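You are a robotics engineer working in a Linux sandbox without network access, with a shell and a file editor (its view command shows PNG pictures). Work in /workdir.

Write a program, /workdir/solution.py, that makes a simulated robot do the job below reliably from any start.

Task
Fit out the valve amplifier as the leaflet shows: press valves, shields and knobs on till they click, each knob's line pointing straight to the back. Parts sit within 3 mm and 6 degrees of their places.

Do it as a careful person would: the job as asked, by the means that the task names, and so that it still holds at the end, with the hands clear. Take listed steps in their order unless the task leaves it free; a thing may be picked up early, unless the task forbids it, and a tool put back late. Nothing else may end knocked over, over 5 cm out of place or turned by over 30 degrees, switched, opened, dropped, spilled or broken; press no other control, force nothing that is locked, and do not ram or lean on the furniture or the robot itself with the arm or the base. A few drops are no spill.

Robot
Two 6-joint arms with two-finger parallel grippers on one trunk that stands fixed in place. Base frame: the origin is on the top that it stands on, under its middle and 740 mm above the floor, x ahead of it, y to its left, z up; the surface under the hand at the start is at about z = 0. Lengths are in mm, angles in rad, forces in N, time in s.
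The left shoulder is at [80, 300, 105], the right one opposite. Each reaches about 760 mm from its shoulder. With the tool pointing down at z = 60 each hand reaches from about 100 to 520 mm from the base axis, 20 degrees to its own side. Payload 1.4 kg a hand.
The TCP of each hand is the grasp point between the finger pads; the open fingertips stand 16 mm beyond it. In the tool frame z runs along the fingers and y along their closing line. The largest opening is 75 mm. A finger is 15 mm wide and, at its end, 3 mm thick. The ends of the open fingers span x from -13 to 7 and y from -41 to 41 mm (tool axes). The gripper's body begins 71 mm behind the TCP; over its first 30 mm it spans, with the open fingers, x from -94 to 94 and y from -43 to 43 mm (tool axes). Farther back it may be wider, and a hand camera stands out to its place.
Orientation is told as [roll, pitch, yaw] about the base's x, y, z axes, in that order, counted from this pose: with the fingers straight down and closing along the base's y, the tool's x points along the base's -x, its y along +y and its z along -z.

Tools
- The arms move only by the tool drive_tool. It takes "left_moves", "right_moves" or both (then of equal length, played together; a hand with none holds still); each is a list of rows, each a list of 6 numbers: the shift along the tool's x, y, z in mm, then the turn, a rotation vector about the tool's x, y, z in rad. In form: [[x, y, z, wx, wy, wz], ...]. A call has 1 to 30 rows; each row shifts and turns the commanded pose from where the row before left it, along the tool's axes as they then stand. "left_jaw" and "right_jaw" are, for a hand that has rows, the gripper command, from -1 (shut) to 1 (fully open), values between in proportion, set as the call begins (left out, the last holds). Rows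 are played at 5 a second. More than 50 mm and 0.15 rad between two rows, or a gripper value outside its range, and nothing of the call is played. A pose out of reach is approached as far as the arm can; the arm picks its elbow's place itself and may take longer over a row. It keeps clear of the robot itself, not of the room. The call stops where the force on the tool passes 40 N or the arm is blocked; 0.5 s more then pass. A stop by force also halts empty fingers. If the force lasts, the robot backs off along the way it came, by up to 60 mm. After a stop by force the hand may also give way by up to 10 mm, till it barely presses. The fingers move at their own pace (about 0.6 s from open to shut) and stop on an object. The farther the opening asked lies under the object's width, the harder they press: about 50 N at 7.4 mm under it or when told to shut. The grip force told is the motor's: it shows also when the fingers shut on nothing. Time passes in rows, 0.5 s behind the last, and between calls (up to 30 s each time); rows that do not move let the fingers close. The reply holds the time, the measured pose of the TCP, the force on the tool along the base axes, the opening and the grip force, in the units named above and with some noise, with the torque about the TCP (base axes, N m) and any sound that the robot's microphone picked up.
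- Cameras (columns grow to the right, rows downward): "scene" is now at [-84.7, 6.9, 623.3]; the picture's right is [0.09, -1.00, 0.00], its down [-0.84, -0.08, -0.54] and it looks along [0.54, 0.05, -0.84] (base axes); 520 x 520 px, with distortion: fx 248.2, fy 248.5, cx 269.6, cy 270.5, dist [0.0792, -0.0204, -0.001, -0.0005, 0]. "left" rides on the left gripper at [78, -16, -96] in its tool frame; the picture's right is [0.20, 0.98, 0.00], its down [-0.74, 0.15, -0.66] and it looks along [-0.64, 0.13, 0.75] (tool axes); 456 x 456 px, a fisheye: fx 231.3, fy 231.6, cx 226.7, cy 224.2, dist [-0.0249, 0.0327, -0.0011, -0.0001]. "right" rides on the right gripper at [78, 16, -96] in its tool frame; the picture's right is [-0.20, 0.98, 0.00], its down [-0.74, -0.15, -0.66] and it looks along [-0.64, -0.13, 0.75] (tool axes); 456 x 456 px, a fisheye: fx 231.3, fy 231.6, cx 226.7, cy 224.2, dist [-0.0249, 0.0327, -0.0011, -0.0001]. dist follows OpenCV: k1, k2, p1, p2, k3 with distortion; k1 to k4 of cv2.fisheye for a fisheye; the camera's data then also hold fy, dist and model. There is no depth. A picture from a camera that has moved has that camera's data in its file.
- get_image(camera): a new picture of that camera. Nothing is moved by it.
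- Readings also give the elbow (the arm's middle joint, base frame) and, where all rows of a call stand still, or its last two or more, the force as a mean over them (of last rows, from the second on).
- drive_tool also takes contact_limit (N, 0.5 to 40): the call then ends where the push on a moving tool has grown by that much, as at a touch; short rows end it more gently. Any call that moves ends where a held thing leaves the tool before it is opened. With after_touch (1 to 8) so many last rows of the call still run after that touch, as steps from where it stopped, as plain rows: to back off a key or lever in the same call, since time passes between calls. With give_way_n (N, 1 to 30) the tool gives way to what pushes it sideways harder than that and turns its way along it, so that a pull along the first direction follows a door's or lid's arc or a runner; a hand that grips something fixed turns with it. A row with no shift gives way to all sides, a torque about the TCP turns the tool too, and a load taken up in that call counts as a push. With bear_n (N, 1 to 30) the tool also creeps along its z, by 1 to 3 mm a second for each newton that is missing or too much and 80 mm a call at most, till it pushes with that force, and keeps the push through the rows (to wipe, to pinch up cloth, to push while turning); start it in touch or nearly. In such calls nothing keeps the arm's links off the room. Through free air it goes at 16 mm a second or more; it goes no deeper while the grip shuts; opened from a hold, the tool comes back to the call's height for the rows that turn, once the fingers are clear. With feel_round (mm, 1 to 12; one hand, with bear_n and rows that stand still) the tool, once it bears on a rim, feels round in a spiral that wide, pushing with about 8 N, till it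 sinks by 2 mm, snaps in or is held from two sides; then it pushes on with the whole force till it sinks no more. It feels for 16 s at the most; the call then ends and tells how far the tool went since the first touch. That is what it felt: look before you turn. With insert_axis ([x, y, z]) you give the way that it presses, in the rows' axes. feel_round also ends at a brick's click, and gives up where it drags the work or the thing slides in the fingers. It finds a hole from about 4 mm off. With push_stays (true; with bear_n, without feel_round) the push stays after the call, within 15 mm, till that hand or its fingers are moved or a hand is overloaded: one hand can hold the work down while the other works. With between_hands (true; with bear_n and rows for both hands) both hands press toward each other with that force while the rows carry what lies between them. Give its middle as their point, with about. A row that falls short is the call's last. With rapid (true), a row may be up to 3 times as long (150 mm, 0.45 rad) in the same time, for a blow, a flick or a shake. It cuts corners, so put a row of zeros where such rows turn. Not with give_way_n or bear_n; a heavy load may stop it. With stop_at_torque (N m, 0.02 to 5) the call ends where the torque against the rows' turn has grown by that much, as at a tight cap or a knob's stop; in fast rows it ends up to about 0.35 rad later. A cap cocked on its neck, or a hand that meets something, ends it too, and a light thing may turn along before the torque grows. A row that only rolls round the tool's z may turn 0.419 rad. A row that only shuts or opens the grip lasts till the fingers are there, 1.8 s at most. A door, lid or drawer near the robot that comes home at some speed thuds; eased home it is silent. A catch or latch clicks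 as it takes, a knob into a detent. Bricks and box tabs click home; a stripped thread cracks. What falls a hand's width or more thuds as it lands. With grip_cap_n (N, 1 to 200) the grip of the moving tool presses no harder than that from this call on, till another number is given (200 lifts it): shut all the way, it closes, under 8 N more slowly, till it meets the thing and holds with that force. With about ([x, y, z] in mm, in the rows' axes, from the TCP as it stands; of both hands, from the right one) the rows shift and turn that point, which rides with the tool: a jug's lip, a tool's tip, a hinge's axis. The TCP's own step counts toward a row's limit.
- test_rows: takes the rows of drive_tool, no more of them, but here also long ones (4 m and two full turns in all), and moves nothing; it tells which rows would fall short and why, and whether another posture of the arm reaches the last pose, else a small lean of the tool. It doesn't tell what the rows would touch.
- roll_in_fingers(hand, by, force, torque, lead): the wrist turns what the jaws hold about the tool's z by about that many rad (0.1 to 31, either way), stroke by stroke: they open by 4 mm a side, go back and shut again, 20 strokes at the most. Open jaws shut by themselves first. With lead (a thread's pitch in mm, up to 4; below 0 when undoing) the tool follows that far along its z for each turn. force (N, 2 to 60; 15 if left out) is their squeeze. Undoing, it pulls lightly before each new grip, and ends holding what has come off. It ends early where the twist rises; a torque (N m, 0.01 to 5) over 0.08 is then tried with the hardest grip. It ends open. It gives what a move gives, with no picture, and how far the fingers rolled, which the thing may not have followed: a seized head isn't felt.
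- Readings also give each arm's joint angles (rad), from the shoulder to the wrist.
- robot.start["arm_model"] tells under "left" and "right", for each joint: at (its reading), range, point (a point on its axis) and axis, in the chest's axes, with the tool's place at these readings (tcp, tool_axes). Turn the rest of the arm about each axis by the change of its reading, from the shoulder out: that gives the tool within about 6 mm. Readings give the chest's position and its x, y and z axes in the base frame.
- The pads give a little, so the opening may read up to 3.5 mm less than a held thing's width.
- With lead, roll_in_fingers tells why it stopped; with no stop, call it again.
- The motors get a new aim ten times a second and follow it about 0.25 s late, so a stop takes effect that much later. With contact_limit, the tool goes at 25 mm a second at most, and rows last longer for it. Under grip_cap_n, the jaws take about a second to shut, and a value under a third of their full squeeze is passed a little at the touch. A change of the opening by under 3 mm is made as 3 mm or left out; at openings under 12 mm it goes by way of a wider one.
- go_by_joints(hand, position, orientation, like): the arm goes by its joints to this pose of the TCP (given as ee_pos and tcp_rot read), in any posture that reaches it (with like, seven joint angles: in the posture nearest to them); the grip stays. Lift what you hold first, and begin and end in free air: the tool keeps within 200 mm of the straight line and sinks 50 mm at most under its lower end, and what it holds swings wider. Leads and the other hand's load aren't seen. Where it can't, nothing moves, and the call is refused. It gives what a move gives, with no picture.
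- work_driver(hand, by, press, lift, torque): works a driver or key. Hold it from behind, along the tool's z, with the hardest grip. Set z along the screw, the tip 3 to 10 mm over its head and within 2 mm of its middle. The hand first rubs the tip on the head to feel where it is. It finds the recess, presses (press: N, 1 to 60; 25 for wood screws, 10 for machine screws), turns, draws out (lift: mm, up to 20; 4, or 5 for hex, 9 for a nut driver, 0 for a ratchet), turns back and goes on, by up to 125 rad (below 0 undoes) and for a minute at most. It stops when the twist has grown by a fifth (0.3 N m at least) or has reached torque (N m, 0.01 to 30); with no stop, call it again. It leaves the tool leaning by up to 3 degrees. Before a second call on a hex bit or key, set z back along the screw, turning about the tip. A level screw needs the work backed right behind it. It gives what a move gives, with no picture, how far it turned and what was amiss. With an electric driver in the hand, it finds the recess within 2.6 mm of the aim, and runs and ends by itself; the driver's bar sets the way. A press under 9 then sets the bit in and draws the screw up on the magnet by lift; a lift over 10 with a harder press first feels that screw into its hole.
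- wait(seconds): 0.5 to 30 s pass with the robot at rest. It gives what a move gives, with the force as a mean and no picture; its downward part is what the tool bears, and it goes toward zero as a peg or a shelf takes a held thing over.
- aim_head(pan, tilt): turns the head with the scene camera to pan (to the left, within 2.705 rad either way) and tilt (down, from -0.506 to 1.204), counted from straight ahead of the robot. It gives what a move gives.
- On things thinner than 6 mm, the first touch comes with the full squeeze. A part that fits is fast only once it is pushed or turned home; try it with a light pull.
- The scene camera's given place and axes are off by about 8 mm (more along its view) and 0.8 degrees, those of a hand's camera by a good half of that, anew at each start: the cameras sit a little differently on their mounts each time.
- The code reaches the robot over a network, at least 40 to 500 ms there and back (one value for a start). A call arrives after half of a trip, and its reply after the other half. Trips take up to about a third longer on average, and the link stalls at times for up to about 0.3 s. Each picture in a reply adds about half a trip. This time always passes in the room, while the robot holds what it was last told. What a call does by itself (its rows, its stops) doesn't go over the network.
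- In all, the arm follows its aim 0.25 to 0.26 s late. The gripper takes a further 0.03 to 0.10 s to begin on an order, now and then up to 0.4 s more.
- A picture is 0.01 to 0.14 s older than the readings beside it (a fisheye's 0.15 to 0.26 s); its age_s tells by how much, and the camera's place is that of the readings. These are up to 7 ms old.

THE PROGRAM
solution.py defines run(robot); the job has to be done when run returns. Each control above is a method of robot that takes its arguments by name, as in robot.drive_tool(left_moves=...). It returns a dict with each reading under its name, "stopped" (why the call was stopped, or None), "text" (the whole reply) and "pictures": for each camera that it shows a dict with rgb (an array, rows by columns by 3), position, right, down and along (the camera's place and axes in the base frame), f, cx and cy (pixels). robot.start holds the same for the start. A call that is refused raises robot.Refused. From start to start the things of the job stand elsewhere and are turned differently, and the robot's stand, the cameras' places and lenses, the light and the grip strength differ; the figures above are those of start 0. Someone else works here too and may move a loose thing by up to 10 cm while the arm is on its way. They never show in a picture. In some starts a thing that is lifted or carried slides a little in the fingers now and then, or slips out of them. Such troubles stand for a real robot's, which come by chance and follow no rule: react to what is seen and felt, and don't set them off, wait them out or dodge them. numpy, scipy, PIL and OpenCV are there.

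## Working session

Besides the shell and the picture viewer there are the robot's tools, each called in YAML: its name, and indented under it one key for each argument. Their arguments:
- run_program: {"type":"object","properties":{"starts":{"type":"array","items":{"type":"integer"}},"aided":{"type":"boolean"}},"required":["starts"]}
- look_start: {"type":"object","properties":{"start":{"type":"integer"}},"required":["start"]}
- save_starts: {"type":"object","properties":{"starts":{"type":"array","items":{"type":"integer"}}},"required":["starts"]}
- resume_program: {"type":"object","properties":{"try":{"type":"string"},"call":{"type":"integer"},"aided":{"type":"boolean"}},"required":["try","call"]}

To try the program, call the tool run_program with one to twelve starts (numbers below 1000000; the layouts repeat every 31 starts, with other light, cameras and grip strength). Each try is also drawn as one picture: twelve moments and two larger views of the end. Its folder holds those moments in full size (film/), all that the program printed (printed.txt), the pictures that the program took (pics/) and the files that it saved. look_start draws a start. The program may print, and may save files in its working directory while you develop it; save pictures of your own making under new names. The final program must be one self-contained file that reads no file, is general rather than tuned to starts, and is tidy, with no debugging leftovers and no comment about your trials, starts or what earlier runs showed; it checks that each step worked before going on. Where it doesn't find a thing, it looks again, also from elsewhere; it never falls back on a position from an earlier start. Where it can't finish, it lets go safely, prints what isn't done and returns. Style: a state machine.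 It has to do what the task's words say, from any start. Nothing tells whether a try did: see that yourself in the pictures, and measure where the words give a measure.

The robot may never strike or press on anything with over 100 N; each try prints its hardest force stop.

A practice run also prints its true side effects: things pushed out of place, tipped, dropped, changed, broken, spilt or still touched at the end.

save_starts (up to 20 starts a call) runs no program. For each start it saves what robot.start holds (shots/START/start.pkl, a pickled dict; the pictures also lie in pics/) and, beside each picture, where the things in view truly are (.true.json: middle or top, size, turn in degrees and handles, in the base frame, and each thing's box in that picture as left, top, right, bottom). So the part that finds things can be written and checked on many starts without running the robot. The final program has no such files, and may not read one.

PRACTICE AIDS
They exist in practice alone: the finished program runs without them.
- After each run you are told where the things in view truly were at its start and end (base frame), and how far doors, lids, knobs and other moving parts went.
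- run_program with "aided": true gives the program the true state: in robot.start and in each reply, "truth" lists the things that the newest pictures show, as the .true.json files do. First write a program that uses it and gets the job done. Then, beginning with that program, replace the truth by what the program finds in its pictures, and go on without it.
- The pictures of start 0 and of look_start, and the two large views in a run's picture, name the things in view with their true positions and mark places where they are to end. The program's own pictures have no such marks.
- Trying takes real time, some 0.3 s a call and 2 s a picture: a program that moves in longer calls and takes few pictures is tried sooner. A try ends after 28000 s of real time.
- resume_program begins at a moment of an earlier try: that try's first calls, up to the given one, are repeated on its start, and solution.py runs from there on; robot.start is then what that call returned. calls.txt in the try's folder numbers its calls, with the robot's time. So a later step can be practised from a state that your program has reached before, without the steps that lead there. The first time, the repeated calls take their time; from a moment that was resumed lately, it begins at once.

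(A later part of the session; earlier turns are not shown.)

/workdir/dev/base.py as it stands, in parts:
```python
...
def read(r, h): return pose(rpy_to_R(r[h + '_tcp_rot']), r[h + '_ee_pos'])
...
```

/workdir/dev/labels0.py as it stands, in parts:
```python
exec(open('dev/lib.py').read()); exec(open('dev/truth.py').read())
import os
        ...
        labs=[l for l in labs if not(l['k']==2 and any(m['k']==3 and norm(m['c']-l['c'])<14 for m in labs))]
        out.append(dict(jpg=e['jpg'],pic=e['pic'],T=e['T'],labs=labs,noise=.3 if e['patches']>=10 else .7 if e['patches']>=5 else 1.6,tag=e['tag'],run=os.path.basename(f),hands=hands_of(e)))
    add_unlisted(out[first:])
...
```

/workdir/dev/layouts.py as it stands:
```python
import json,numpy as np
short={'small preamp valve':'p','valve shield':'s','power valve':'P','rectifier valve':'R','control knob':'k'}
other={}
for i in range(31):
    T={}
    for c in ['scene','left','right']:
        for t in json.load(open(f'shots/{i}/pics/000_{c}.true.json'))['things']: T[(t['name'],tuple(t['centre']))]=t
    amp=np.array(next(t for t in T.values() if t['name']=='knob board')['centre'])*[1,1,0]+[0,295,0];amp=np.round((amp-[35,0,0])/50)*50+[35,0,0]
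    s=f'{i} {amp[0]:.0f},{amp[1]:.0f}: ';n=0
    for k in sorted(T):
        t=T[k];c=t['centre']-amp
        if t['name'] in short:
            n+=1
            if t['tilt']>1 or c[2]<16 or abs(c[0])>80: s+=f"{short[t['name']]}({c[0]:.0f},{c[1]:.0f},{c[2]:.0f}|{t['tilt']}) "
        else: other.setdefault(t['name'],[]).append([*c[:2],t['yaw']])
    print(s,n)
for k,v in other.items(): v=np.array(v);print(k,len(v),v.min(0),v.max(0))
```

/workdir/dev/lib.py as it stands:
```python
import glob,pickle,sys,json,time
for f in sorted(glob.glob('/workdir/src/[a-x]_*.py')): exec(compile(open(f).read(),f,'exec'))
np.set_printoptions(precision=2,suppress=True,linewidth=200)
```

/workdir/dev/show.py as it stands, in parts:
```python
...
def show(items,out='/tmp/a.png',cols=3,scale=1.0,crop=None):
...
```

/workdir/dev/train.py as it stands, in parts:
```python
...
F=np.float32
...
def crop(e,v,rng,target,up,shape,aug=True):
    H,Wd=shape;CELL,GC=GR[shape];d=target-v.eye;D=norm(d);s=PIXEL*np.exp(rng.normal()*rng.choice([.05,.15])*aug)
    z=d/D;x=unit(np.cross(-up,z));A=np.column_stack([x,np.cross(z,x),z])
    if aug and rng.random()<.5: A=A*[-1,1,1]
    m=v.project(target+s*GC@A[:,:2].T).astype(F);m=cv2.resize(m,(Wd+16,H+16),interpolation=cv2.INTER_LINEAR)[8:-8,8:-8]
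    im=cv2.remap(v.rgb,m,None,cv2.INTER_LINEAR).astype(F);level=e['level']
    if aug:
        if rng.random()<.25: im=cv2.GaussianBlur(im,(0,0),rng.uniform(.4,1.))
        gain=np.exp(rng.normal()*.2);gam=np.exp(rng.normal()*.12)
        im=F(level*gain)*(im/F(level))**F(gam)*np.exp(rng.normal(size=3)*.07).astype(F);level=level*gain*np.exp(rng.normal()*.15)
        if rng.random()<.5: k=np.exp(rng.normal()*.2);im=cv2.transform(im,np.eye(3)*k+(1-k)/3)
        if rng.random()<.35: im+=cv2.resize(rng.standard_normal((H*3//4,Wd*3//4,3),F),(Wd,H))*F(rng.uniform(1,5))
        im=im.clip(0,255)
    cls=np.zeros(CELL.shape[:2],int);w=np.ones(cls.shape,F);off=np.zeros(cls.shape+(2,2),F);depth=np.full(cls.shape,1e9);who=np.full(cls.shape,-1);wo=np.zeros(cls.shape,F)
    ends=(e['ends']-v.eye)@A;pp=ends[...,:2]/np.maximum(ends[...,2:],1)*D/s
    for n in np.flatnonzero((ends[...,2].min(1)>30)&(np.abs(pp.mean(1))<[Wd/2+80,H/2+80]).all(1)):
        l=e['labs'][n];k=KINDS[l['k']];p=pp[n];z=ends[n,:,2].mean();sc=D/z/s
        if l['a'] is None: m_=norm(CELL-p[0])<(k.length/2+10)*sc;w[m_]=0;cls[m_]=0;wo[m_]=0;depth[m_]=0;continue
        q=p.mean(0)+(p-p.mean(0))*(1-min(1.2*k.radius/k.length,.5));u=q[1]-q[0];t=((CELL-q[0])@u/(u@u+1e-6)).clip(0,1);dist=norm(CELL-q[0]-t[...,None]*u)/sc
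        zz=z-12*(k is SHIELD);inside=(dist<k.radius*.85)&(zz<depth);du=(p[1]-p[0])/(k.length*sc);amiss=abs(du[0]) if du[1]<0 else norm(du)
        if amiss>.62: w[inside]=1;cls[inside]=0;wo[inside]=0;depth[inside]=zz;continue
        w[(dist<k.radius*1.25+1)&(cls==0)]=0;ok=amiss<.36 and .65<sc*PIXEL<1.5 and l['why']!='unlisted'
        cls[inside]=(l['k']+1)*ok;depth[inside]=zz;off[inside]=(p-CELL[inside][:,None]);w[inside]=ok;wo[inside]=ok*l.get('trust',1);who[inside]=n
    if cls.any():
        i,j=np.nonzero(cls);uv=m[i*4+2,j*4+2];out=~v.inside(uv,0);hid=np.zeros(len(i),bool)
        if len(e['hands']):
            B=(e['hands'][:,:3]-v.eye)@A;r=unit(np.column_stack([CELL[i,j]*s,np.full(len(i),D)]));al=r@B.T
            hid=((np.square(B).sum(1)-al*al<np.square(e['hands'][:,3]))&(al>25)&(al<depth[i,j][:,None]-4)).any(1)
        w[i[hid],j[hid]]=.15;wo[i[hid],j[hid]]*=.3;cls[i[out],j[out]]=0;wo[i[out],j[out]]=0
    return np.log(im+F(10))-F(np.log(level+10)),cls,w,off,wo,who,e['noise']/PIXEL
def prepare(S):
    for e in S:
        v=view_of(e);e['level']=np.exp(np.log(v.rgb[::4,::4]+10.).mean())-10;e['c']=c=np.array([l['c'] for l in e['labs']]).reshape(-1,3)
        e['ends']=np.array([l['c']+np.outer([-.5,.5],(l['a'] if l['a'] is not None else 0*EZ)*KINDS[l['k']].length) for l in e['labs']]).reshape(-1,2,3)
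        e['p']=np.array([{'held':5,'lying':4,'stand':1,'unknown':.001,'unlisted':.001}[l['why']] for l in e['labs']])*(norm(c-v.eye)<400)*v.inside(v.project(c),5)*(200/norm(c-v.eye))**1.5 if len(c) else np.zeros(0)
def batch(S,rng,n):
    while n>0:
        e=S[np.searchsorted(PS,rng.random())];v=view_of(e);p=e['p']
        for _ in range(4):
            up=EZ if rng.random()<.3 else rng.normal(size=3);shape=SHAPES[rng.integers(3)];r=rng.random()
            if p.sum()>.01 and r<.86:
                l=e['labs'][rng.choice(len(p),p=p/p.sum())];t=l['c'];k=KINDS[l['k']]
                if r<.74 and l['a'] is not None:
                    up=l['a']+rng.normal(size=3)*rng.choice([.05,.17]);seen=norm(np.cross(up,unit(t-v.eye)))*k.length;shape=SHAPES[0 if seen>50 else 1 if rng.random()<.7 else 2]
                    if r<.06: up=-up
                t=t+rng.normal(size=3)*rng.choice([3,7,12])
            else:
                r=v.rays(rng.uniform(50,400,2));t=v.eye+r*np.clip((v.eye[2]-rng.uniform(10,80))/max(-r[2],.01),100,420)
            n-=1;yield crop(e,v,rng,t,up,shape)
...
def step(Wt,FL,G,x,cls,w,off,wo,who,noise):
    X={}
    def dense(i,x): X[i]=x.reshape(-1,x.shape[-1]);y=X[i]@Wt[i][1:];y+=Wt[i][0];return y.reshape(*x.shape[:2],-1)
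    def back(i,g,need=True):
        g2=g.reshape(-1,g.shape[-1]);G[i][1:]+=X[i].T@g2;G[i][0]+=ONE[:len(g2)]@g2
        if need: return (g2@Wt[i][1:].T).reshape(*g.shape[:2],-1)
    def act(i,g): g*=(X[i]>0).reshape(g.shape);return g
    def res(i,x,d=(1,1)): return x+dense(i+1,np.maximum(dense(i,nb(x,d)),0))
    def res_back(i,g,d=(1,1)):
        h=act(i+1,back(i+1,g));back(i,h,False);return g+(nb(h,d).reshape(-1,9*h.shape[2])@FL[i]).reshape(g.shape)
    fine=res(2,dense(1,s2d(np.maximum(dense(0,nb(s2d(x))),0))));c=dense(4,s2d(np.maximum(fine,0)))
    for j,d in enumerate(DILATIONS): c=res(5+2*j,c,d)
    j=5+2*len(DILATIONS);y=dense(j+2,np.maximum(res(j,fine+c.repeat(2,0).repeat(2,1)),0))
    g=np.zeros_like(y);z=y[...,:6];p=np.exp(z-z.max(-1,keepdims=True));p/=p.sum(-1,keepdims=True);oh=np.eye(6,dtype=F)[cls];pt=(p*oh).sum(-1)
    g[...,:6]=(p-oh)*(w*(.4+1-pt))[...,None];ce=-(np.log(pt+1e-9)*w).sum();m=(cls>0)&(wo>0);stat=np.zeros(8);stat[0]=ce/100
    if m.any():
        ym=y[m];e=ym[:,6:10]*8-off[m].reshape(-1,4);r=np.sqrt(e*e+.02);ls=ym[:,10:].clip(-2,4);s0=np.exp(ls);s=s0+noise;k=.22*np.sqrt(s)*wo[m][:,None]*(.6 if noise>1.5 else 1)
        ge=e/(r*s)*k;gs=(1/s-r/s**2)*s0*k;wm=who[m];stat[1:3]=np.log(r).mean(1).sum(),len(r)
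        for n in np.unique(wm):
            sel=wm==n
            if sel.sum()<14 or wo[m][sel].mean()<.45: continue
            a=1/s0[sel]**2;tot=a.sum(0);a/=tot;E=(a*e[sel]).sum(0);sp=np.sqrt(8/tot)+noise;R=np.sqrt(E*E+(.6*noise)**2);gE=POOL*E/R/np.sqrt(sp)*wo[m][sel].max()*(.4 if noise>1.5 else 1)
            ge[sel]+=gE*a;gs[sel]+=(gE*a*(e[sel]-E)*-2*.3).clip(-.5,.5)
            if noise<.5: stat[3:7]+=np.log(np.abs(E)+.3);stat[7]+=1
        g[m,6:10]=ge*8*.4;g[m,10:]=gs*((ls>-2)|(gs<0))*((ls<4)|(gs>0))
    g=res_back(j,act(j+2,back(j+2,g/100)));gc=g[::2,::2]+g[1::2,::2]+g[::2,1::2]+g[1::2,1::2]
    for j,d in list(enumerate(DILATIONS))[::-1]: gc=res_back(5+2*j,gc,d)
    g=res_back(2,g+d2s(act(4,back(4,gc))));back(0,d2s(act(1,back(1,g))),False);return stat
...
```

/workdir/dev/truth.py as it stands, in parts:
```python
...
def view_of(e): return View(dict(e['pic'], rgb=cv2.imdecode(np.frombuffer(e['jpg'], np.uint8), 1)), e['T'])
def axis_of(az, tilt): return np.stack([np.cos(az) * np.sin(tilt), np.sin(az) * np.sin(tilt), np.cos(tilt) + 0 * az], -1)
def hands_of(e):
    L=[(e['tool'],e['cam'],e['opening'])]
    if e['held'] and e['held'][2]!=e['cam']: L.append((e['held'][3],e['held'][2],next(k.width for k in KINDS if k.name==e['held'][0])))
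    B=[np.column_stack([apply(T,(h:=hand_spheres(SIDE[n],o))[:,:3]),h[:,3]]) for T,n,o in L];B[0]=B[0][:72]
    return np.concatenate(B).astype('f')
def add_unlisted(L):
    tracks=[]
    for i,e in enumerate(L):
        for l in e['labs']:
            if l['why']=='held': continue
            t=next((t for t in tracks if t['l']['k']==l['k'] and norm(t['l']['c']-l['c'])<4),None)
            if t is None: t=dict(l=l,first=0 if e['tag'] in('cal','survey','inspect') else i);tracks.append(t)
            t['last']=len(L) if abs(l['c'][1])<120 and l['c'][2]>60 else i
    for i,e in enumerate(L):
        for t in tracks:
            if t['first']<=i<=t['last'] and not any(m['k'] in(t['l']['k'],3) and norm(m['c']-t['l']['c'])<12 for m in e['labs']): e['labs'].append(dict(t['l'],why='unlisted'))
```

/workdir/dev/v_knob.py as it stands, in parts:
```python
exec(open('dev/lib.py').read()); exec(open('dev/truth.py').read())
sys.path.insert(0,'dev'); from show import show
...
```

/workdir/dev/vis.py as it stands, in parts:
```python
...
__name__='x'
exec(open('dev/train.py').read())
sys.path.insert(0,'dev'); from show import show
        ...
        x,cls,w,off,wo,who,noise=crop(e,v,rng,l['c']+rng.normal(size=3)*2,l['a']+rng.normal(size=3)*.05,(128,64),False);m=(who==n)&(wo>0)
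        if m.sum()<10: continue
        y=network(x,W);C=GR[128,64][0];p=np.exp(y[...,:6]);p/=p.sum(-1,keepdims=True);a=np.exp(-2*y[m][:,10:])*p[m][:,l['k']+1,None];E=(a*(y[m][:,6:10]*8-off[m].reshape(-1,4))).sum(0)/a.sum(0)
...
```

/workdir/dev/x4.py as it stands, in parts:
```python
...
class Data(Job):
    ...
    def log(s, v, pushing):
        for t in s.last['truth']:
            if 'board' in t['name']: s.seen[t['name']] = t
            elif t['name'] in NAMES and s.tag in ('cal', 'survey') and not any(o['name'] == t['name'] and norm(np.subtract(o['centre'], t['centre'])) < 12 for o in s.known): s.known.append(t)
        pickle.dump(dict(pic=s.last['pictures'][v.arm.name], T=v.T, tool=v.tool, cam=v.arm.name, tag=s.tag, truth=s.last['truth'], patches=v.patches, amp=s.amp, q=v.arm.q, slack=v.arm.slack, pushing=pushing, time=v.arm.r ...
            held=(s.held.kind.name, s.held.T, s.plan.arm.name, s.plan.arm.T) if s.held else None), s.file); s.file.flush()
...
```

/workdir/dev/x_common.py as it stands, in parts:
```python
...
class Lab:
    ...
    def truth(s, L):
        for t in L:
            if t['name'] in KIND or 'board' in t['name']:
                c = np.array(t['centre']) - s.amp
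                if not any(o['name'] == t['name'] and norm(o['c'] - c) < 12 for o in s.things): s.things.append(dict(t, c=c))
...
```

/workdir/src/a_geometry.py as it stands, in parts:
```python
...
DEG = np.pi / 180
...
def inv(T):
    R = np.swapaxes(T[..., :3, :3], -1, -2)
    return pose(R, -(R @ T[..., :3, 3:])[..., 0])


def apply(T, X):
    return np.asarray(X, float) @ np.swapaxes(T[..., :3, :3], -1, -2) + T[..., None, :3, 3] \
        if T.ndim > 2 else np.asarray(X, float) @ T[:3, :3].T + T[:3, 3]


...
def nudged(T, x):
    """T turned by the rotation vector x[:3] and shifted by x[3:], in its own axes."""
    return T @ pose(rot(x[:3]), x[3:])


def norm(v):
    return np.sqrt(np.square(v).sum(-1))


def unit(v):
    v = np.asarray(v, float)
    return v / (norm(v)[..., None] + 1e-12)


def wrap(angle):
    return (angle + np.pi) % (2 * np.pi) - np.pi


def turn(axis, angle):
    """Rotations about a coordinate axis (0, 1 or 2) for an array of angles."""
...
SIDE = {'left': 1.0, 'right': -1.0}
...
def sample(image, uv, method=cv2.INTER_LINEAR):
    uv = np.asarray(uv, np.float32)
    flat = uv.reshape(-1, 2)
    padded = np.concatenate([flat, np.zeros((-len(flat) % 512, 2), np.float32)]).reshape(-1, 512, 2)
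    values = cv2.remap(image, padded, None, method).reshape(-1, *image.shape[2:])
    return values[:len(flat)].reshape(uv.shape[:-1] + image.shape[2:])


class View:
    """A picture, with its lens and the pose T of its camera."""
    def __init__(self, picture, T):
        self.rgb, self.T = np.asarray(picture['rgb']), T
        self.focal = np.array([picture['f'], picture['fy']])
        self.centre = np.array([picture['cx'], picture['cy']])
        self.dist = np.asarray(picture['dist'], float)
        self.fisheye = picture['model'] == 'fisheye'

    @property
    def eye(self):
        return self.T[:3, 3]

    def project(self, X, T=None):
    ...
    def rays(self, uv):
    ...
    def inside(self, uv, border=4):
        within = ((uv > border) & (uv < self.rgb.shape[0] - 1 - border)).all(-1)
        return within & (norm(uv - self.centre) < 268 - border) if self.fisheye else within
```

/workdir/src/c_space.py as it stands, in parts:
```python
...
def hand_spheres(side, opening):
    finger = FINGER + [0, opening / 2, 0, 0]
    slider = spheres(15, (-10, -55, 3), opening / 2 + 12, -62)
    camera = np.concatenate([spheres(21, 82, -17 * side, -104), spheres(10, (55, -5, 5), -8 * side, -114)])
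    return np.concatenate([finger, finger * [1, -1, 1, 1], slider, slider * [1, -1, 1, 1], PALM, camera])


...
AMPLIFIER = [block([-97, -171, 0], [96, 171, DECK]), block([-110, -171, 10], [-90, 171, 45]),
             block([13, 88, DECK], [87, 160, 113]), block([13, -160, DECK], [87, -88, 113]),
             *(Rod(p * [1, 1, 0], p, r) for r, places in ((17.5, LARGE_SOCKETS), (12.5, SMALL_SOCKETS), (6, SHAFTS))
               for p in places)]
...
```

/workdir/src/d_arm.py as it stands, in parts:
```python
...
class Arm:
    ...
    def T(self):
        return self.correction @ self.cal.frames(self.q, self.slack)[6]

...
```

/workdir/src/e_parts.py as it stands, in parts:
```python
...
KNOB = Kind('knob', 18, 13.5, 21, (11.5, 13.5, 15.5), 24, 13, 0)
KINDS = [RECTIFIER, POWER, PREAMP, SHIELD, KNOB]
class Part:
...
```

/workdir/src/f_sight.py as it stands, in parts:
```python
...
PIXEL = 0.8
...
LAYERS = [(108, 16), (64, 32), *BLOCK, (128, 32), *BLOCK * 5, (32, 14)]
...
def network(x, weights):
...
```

```bash
cd /workdir; sed -i "s/amp=np.array(next(t for t in T.values() if t\['name'\]=='knob board')\['centre'\])\*\[1,1,0\]+\[0,295,0\]/amp=np.array(next(t for t in T.values() if t['name']=='valve board')['centre'])*[1,1,0]-[0,295,0]/" dev/layouts.py; python3 dev/layouts.py
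```

```text
0 285,50: k(-104,-330,12|98) s(40,-387,23|90) s(40,-307,23|90) s(73,-208,23|90)  13
1 285,50: k(-117,-331,9|0) p(-109,442,10|91) p(-91,322,16|112) s(23,-218,23|90) s(139,-380,14|90)  13
2 235,-100: k(-116,-350,9|0) p(-62,357,19|91) s(51,-367,23|90) s(59,-188,14|90) s(82,-306,23|89)  13
3 285,50: p(-143,377,10|91) s(69,-205,23|90) s(73,-289,23|89) s(84,-378,22|106)  13
4 285,-50: k(-88,-349,15|33) p(-75,379,19|91) s(27,-223,23|90) s(155,-301,14|90)  13Traceback (most recent call last):
  File "/workdir/dev/layouts.py", line 15, in <module>
    else: other.setdefault(t['name'],[]).append([*c[:2],t['yaw']])
                                                        ~^^^^^^^
KeyError: 'yaw'
```

```bash
cd /workdir; sed -i "s/\[\*c\[:2\],t\['yaw'\]\]/[*c[:2],t.get('yaw',0)]/" dev/layouts.py; python3 dev/layouts.py | tail -n +6
```

```text
5 285,-50: p(-138,306,10|91) s(35,-279,23|90) s(74,-357,23|90) s(88,-250,22|75)  12
6 285,-50: p(-70,343,19|91) s(-163,-470,14|90) s(54,-361,23|89) s(69,-253,23|91)  13
7 285,-50: s(16,-376,23|90) s(46,-264,23|90) s(113,-207,14|90)  11
8 285,-50: p(-128,366,10|91) p(-95,342,15|77) s(-8,-382,23|90) s(32,-212,23|90) s(92,-268,21|103)  12
9 235,-100: k(-145,-368,9|0) p(-92,351,16|110) s(25,-219,23|90) s(52,-371,23|90) s(88,-302,21|76)  12
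10 285,-50: P(-86,307,22|78) p(-154,352,10|91) s(50,-228,23|90) s(89,-348,21|104)  12
11 285,50: k(-106,-361,9|0) p(-109,375,10|91) s(41,-206,23|89) s(64,-304,23|91) s(88,-360,21|76)  13
12 285,50: k(-119,-333,9|0) p(-135,274,10|91) s(72,-202,23|90)  13
13 285,50: k(-112,-316,9|0)  12
14 285,-50: s(36,-284,23|90) s(65,-340,23|90)  12
15 285,0: k(-88,-365,15|34) s(69,-292,23|90) s(127,-364,14|90)  12
16 285,0: s(44,-385,23|90) s(70,-334,23|90) s(90,-194,18|99)  13
17 285,-50: p(-129,271,10|91) p(-122,381,10|89) s(-39,-218,23|91) s(27,-213,23|89)  12
18 285,-50: k(-93,-352,9|0) s(51,-335,23|90) s(106,-189,14|90)  13
19 285,-50: s(-58,-405,14|90) s(73,-381,23|91)  12
20 285,50: k(-107,-362,9|0) p(-63,348,19|89) s(28,-219,23|91) s(49,-340,23|90)  13
21 285,50: k(-107,-336,9|0) s(60,-215,23|90) s(63,-358,23|90) s(75,-280,23|90)  13
22 285,50: k(-90,-323,14|28)  13
23 285,-50: p(-137,250,10|91) s(-82,-407,14|90) s(8,-376,23|90) s(42,-251,23|90)  13
24 285,50: s(49,-379,23|91) s(64,-320,23|89) s(67,-215,23|89)  12
25 285,50: k(-112,-319,9|0) s(-109,-394,14|90) s(35,-306,23|90) s(39,-219,23|90)  12
26 235,-100: k(-117,-368,9|0) p(-105,384,10|91) s(16,-376,23|90) s(17,-206,23|90) s(196,-237,14|90)  13
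27 285,-50: s(22,-378,23|90) s(60,-241,23|90)  12Traceback (most recent call last):
  File "/workdir/dev/layouts.py", line 8, in <module>
    amp=np.array(next(t for t in T.values() if t['name']=='valve board')['centre'])*[1,1,0]-[0,295,0];amp=np.round((amp-[35,0,0])/50)*50+[35,0,0]
                 ~~~~^^^^^^^^^^^^^^^^^^^^^^^^^^^^^^^^^^^^^^^^^^^^^^^^^^^
StopIteration
```

```bash
cd /workdir; cat >> src/f_sight.py <<'E'


def cell_grid(shape, step, pad=0):
    rows, columns = ((np.arange(-pad, size // step + pad) + 0.5) * step - size / 2 for size in shape)
    return PIXEL * np.stack(np.meshgrid(columns, rows), -1)


class Cut:
    """What the network makes of a view round a target. Places in a cut are in mm, on a plane through the target."""

    def __init__(self, view, target, up, shape, mirrors=(1,)):
        along = unit(target - view.eye)
        right = unit(np.cross(along, up))
        self.view, self.target, self.axes = view, target, np.column_stack([right, np.cross(along, right), along])
        pixels = view.project(self.points(cell_grid(shape, 8, 1))).astype(np.float32)
        pixels = cv2.resize(pixels, None, fx=8, fy=8)[8:-8, 8:-8]
        image = np.log(cv2.remap(view.rgb, pixels, None, cv2.INTER_LINEAR) + np.float32(10)) - view.level
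        y = np.concatenate([network(image[:, ::m], WEIGHTS)[:, ::m] * np.where(np.isin(range(14), (6, 8)), m, 1)
                            for m in mirrors]).reshape(-1, 14)
        odds = np.exp(y[:, :6] - y[:, :6].max(1, keepdims=True))
        odds = (odds / odds.sum(1, keepdims=True))[:, 1:]
        kept, cells = odds.sum(1) > 0.1, np.tile(cell_grid(shape, 4).reshape(-1, 1, 2), (len(mirrors), 1, 1))
        self.odds = odds[kept] / len(mirrors)
        self.votes = cells[kept] + 8 * PIXEL * y[kept, 6:10].reshape(-1, 2, 2)
        self.variances = np.square(PIXEL * np.exp(y[kept, 10:].clip(-2, 4))).reshape(-1, 2, 2)

    def points(self, places):
        return self.target + places @ self.axes[:, :2].T

    def places(self, points):
        seen = (points - self.view.eye) @ self.axes
        return seen[..., :2] / seen[..., 2:] * norm(self.target - self.view.eye)

    def gather(self, kind, ends):
        """Where the cells that vote for about these ends put them, the variances, and how much of the part shows."""
        for reach in (11, 6, 3):
            miss = (np.square(self.votes - ends) / (reach ** 2 + 4 * self.variances)).sum((1, 2))
            share = self.odds[:, KINDS.index(kind)] * np.exp(-miss / 2)
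            weights = share[:, None, None] / self.variances
            total = weights.sum(0) + 1e-4
            ends = ends + (weights * (self.votes - ends)).sum(0) / total
        radius = 0.85 * kind.radius
        area = radius * (np.pi * radius + 2 * norm(ends[1] - ends[0]) * max(1 - 1.2 * kind.radius / kind.length, 0.5))
        return ends, 12 / total + 0.04, min(share.sum() * (4 * PIXEL) ** 2 / area, 1.0)

    def finds(self):
        """(share, kind, view, foot and top) of all that looks like a part."""
        for kind, odds in zip(KINDS, self.odds.T):
            votes, sureness = self.votes[odds > 0.4], 1 / self.variances[odds > 0.4].sum((1, 2))
            while len(votes) > 10:
                first = votes[sureness.argmax()]
                ends, _, share = self.gather(kind, first)
                if share > 0.3:
                    yield share, kind, self.view, self.points(ends)
                others = np.minimum(*(norm((votes - e).mean(1)) for e in (first, ends))) > kind.radius
                votes, sureness = votes[others], sureness[others]


class Sighting:
    """Where a view shows the ends of a part that is expected about there."""

    def __init__(self, view, part):
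        self.cut = Cut(view, part.centre, part.T[:3, 2], (144, 80), (1, -1))
        self.ends, variances, self.share = self.cut.gather(part.kind, self.cut.places(part.ends))
        covariance = np.diag(variances.ravel() / min(2 * self.share + 1e-3, 1) ** 2) + view.doubt ** 2 * np.tile(np.eye(2), (2, 2))
        self.whiten = np.linalg.inv(np.linalg.cholesky(covariance))

    def misfit(self, ends):
        return self.whiten @ (self.cut.places(ends) - self.ends).ravel()


def shows(view, point, farthest=380):
    return 50 < norm(point - view.eye) < farthest and view.inside(view.project(point), 8)


def refined(part, views, frame, spread, rounds=3):
    """The part as the views show it, free to turn and shift in a frame by about spread; and each view's support."""
    local, x, spread = inv(frame) @ part.T, np.zeros(6), np.multiply(spread, [DEG] * 3 + [1] * 3)
    views, support = [view for view in views if shows(view, part.centre)], np.zeros(0)
    for _ in range(rounds if views else 0):
        sightings = [Sighting(view, part) for view in views]

        def misfit(x):
            ends = Part(part.kind, nudged(frame, x * spread) @ local).ends
            return np.concatenate([x] + [sighting.misfit(ends) for sighting in sightings])

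        best = least_squares(misfit, x, loss='soft_l1', f_scale=2, ftol=1e-3)
        x, part = best.x, Part(part.kind, nudged(frame, best.x * spread) @ local)
        support = np.array([s.share for s in sightings]) / (1 + (norm(best.fun[6:].reshape(-1, 4)) / 6) ** 2)
    return part, support


def line_angle(view, knob):
    """How far a knob's line is turned from the knob's x, how dark it shows, and how squarely its top is seen."""
    grey, radii = np.log(view.rgb.mean(2, dtype=np.float32) + 10), np.arange(2.5, 8.1, 0.25)
    angle, facing = 0.0, unit(view.eye - knob.ends[1]) @ knob.T[:3, 2]
    for turns, shifts, flanks in ((np.arange(-180, 180, 5), np.arange(-1.5, 1.6, 0.5), np.min),
                                  (np.arange(-20, 20.1, 0.5), np.arange(-1.6, 1.7, 0.1), np.mean)):
        x, y = np.broadcast_arrays(radii, shifts[:, None, None] + np.array([-1.7, 1.7, -0.35, 0.35])[:, None])
        local = np.stack([x - 5.5, y, np.full_like(x, KNOB.length)], -1)
        axes = turn(2, angle + turns * DEG)
        local = np.einsum('tij,sfrj->tsfri', axes, local) + 5.5 * axes[:, None, None, None, :, 0]
        seen = sample(grey, view.project(apply(knob.T, local)), cv2.INTER_CUBIC)
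        darkness = (flanks(seen[:, :, :2], 2) - seen[:, :, 2:].mean(2)).mean(-1).max(1)
        angle += turns[darkness.argmax()] * DEG
    return wrap(angle), darkness.max(), facing
E
python3 - <<'E'
s=open('src/a_geometry.py').read()
s=s.replace("""        self.fisheye = picture['model'] == 'fisheye'
""","""        self.fisheye = picture['model'] == 'fisheye'
        self.level = np.log(self.rgb[::4, ::4] + np.float32(10)).mean()
""")
open('src/a_geometry.py','w').write(s)
open('dev/lib.py','a').write('''def load_net(name):
    flat=np.load(f'/workdir/data/{name}.npy');o=[];i=0
    for a,b in LAYERS: o.append(flat[i:i+(a+1)*b].reshape(a+1,b));i+=(a+1)*b
    globals()['WEIGHTS']=o
''')
E
sleep 420; cat data/net0.log
```

```text
100 5s ce 0.812 err 3.55 pooled [1.97 3.58 2.54 4.02]
1000 50s ce 0.840 err 3.98 pooled [2.12 3.9  2.59 4.53]
2000 101s ce 0.871 err 3.73 pooled [2.02 3.71 2.41 4.16]
3000 152s ce 0.819 err 3.55 pooled [1.95 3.57 2.29 3.92]
4000 204s ce 0.764 err 3.39 pooled [1.86 3.46 2.12 3.67]
5000 255s ce 0.719 err 3.28 pooled [1.79 3.17 2.18 3.6 ]
6000 300s ce 0.726 err 3.20 pooled [1.77 3.17 2.06 3.59]
7000 336s ce 0.715 err 3.21 pooled [1.81 3.13 2.12 3.49]
8000 390s ce 0.690 err 3.12 pooled [1.79 3.08 1.98 3.35]
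9000 444s ce 0.673 err 3.02 pooled [1.69 2.94 2.02 3.29]
10000 482s ce 0.672 err 3.04 pooled [1.72 2.97 2.01 3.34]
11000 538s ce 0.668 err 3.02 pooled [1.74 2.99 2.02 3.24]
12000 580s ce 0.653 err 2.99 pooled [1.69 2.95 2.01 3.23]
13000 617s ce 0.652 err 2.97 pooled [1.69 2.89 1.97 3.14]
```

```bash
cd /workdir; python3 dev/vis.py data/train0.set data/net0.npy 0 deck | grep -v " [0-9] med"
```

```text
('knob', 'held', 'deck') 95 med [0.61 1.54 0.52 0.95] p90 [1.45 3.34 1.23 2.19] p 0.92
('knob', 'held', 'off') 19 med [0.87 2.21 1.01 1.8 ] p90 [2.31 5.47 1.55 6.74] p 0.77
('knob', 'stand', 'deck') 347 med [1.17 1.37 0.58 1.16] p90 [2.19 6.26 1.86 9.61] p 0.84
('knob', 'stand', 'off') 1209 med [1.19 2.62 0.71 1.32] p90 [ 2.82 12.55  2.46 15.62] p 0.76
('knob', 'watch', 'deck') 113 med [0.99 1.42 0.88 2.21] p90 [ 2.23  3.73  2.33 11.2 ] p 0.72
('power', 'held', 'deck') 49 med [0.74 0.95 0.81 1.03] p90 [2.47 4.75 2.03 2.76] p 0.83
('power', 'held', 'off') 10 med [0.64 0.6  0.35 0.93] p90 [1.62 4.24 1.83 1.47] p 0.95
('power', 'stand', 'deck') 1083 med [1.12 1.74 1.3  1.82] p90 [3.71 6.44 3.51 5.85] p 0.75
('power', 'stand', 'off') 405 med [0.77 1.92 1.13 1.5 ] p90 [2.21 5.12 3.26 5.48] p 0.8
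('power', 'watch', 'deck') 52 med [0.98 1.44 1.36 1.58] p90 [3.86 2.9  3.93 4.  ] p 0.93
('pream', 'held', 'deck') 109 med [0.58 1.13 1.04 1.06] p90 [1.44 2.33 2.22 3.59] p 0.96
('pream', 'held', 'off') 14 med [0.88 1.   0.83 1.14] p90 [1.73 2.59 2.55 2.45] p 0.95
('pream', 'lying', 'off') 205 med [1.17 2.11 1.25 2.16] p90 [2.72 6.75 3.03 7.17] p 0.84
('pream', 'stand', 'deck') 482 med [0.66 1.42 1.06 2.27] p90 [1.92 4.35 2.62 6.37] p 0.81
('pream', 'stand', 'off') 466 med [0.91 2.26 1.07 1.56] p90 [2.17 5.03 3.09 5.45] p 0.86
('pream', 'watch', 'deck') 108 med [0.75 1.56 1.32 3.2 ] p90 [2.01 3.87 3.38 7.3 ] p 0.81
('recti', 'held', 'deck') 16 med [1.4  1.56 1.32 1.1 ] p90 [3.06 5.05 2.19 1.55] p 0.96
('recti', 'stand', 'deck') 717 med [1.68 2.8  1.32 1.87] p90 [3.99 8.04 3.45 7.48] p 0.78
('recti', 'stand', 'off') 131 med [1.44 2.84 1.34 1.68] p90 [3.37 7.37 3.65 4.48] p 0.78
('recti', 'watch', 'deck') 26 med [1.33 3.13 1.11 1.45] p90 [2.31 4.76 3.24 2.44] p 0.93
('shiel', 'held', 'deck') 49 med [0.5  2.46 0.84 1.07] p90 [1.27 4.84 1.88 2.36] p 0.89
('shiel', 'lying', 'off') 773 med [0.99 2.26 1.22 2.19] p90 [3.29 9.14 3.58 8.77] p 0.67
('shiel', 'stand', 'deck') 177 med [0.68 2.29 1.47 1.93] p90 [1.84 4.76 3.18 5.51] p 0.69
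('shiel', 'stand', 'off') 296 med [1.53 4.84 1.48 1.93] p90 [ 6.48 11.43  5.32 10.  ] p 0.65
('shiel', 'watch', 'deck') 49 med [1.56 0.69 0.94 1.53] p90 [3.05 2.1  3.38 4.42] p 0.58
```

View /tmp/a.png

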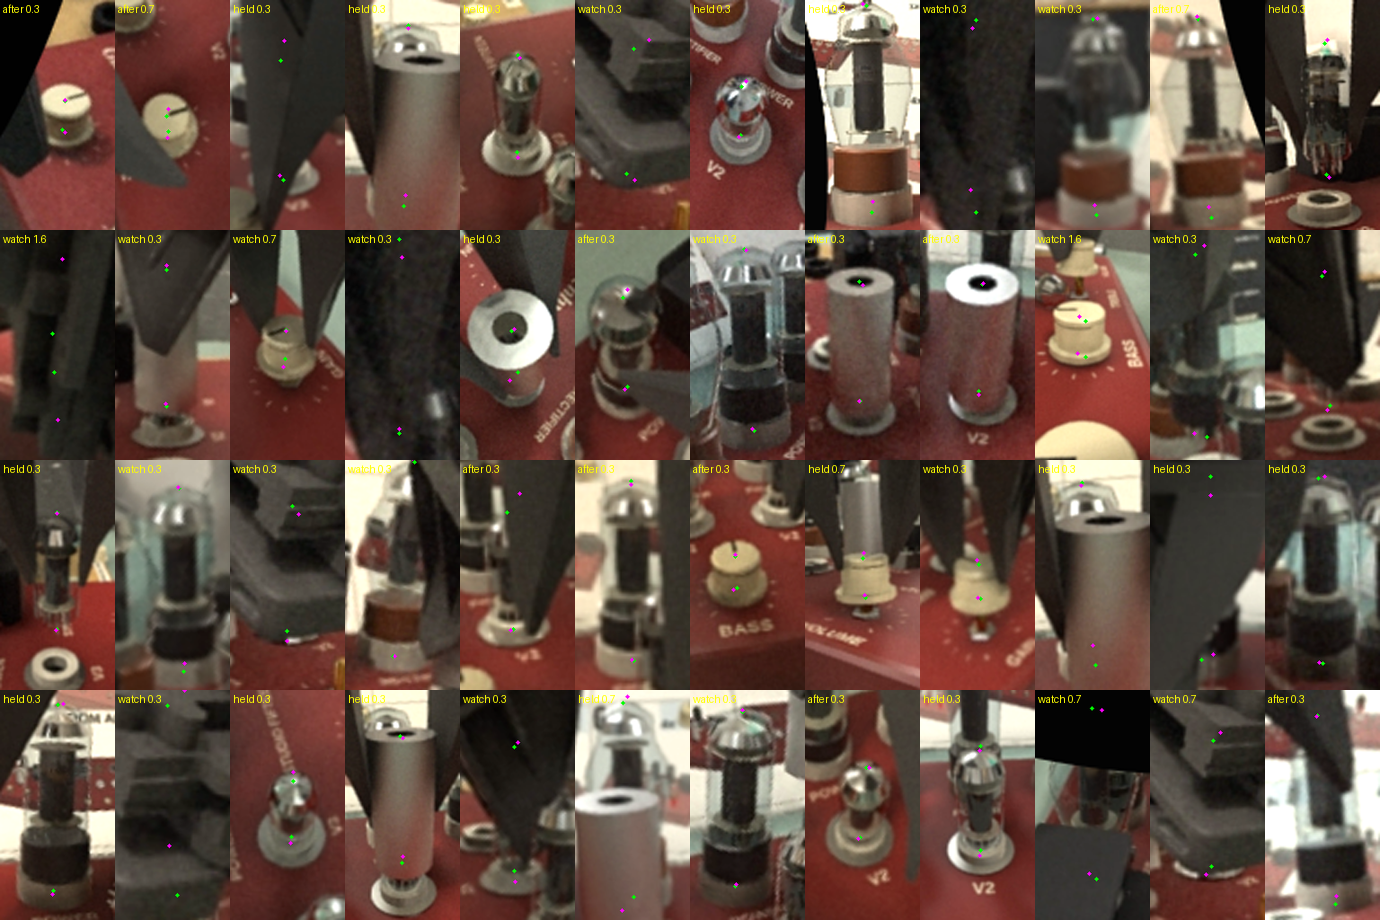

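```bash
cd /workdir; pkill -f train.py; python3 - <<'E'
s=open('dev/truth.py').read()
a=s.index('def hands_of');b=s.index('def add_unlisted')
s=s[:a]+'''UV4=np.stack(np.meshgrid(*[np.arange(114)*4+1.5]*2),-1).reshape(-1,2)
def depth_of(e,T=None):
    L=[(e['tool'],e['cam'],e['opening'])]
    if 'others' not in e and e['held'] and e['held'][2]!=e['cam']: L.append((e['held'][3],e['held'][2],next(k.width for k in KINDS if k.name==e['held'][0])-2))
    B=[np.column_stack([apply(T_,(h:=hand_spheres(SIDE[n],o))[:,:3]),h[:,3]]) for T_,n,o in L];B[0]=B[0][:72]
    B=np.concatenate(B+([e['others']] if 'others' in e else [])).astype('f');v=View(dict(e['pic'],rgb=np.zeros((456,456,3),'u1')),e['T']);r=v.rays(UV4).astype('f');c=B[:,:3]-v.eye.astype('f');al=r@c.T
    h=np.square(B[:,3])-np.square(c).sum(1)+al*al;d=np.where((h>0)&(al>20),al-np.sqrt(h.clip(0)),510).min(1)
    for b in AMPLIFIER[:4]:
        t=(b.centre-v.eye+np.array([-1,1])[:,None,None]*(b.half-2))/r;lo,hi=t.min(0).max(1),t.max(0).min(1);d=np.where((lo<hi)&(lo>0),np.minimum(d,lo),d)
    return cv2.morphologyEx((d.clip(0,510)/2).astype('u1').reshape(114,114),cv2.MORPH_OPEN,np.ones((2,2)))
'''+s[b:]
open('dev/truth.py','w').write(s)
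s=open('dev/labels0.py').read().replace("hands=hands_of(e)","depth=depth_of(e)");open('dev/labels0.py','w').write(s)
s=open('dev/train.py').read()
a=s.index("    if cls.any():");b=s.index("    return np.log(im+F(10))")
s=s[:a]+'''    if cls.any():
        i,j=np.nonzero(cls);uv=m[i*4+2,j*4+2];out=~v.inside(uv,0);px=(uv/4).astype(int).clip(0,113);dd=rng_[i,j]
        maybe=e['lo'][px[:,1],px[:,0]]<dd/2;sure=(e['hi'][px[:,1],px[:,0]]<dd/2)|out
        w[i[maybe],j[maybe]]=.1;wo[i[maybe],j[maybe]]*=.6;cls[i[sure],j[sure]]=0;wo[i[sure],j[sure]]=0;w[i[sure],j[sure]]=.6
'''+s[b:]
s=s.replace("who=np.full(cls.shape,-1);","who=np.full(cls.shape,-1);rng_=np.zeros(cls.shape);")
s=s.replace("who[inside]=n\n","who[inside]=n;d0,d1=norm(ends[n]);rng_[inside]=d0+(d1-d0)*t[inside]-.7*k.radius\n")
s=s.replace("if len(c) else np.zeros(0)\n","""if len(c) else np.zeros(0)
        e['lo']=cv2.erode(e['depth'],np.ones((3,3)));e['hi']=cv2.dilate(e['depth'],np.ones((3,3)))
        if len(c):
            P=e['ends'][:,:1]+(e['ends'][:,1:]-e['ends'][:,:1])*np.linspace(.1,.9,7)[:,None];px=(v.project(P)/4).astype(int).clip(0,113);R=np.array([KINDS[l['k']].radius for l in e['labs']])
            e['vis']=(e['depth'][px[...,1],px[...,0]]>(norm(P-v.eye)-R[:,None])/2).mean(1);e['p']*=.05+e['vis']
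        del e['depth']
""")
s=s.replace("rng.choice([3,7,12])","rng.choice([4,8,12])").replace("wo[m][sel].mean()<.45","wo[m][sel].mean()<.65*wo[m][sel].max()")
open('dev/train.py','w').write(s)
s=open('dev/vis.py').read().replace("if m.sum()<10","if m.sum()<20 or e['vis'][n]<.4");open('dev/vis.py','w').write(s)
E
python3 dev/labels0.py; python3 - <<'E'
exec(open('dev/lib.py').read()); exec(open('dev/truth.py').read())
sys.path.insert(0,'dev'); from show import show
S=pickle.load(open('data/train0.set','rb'));rng=np.random.default_rng(1);items=[]
for tag in('held','held','watch','watch','watch','pre'):
    L=[e for e in S if e['tag']==tag];e=L[rng.integers(len(L))];im=view_of(e).rgb.copy();d=cv2.resize(e['depth'],(456,456),interpolation=0).astype(int)
    im[1:,1:][(np.abs(np.diff(d,axis=0))[:,1:]>12)|(np.abs(np.diff(d,axis=1))[1:]>12)]=(0,255,255);items.append((tag,im))
show(items,'/tmp/a.png',cols=3,scale=.85)
E
```

```text
{'stand': 23006, 'lying': 7212, 'unknown': 2688, 'held': 1363} 2714
```

View /tmp/a.png

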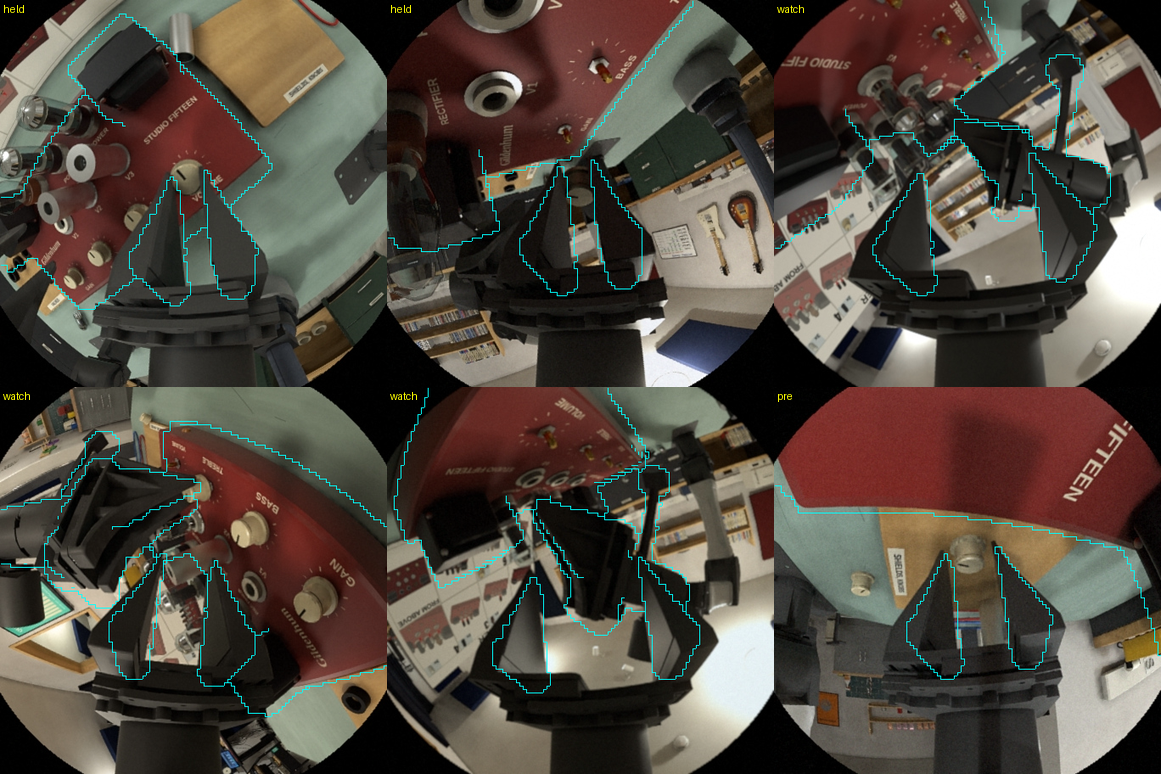

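```bash
cd /workdir; sed -i "s/B\[0\]=B\[0\]\[:72\]/B[0]=B[0][:78]/; s/^    return cv2.morphologyEx((d.clip/    d[(UV4[:,1]>345)\&(np.abs(UV4[:,0]-228)<130)]=30\n    return cv2.morphologyEx((d.clip/" dev/truth.py; python3 dev/labels0.py; cp data/net0.npy data/net00.npy; nohup python3 dev/train.py net0 data/train0.set 30000 0.004 data/net00.npy > data/net0.log 2>&1 & sleep 150; cat data/net0.log
```

```text
{'stand': 23006, 'lying': 7212, 'unknown': 2688, 'held': 1363} 2714
100 4s ce 0.475 err 2.36 pooled [1.37 2.39 1.66 2.52]
1000 37s ce 0.415 err 2.45 pooled [1.51 2.48 1.81 2.82]
2000 81s ce 0.444 err 2.42 pooled [1.5  2.48 1.75 2.76]
3000 127s ce 0.423 err 2.40 pooled [1.45 2.43 1.74 2.77]
```

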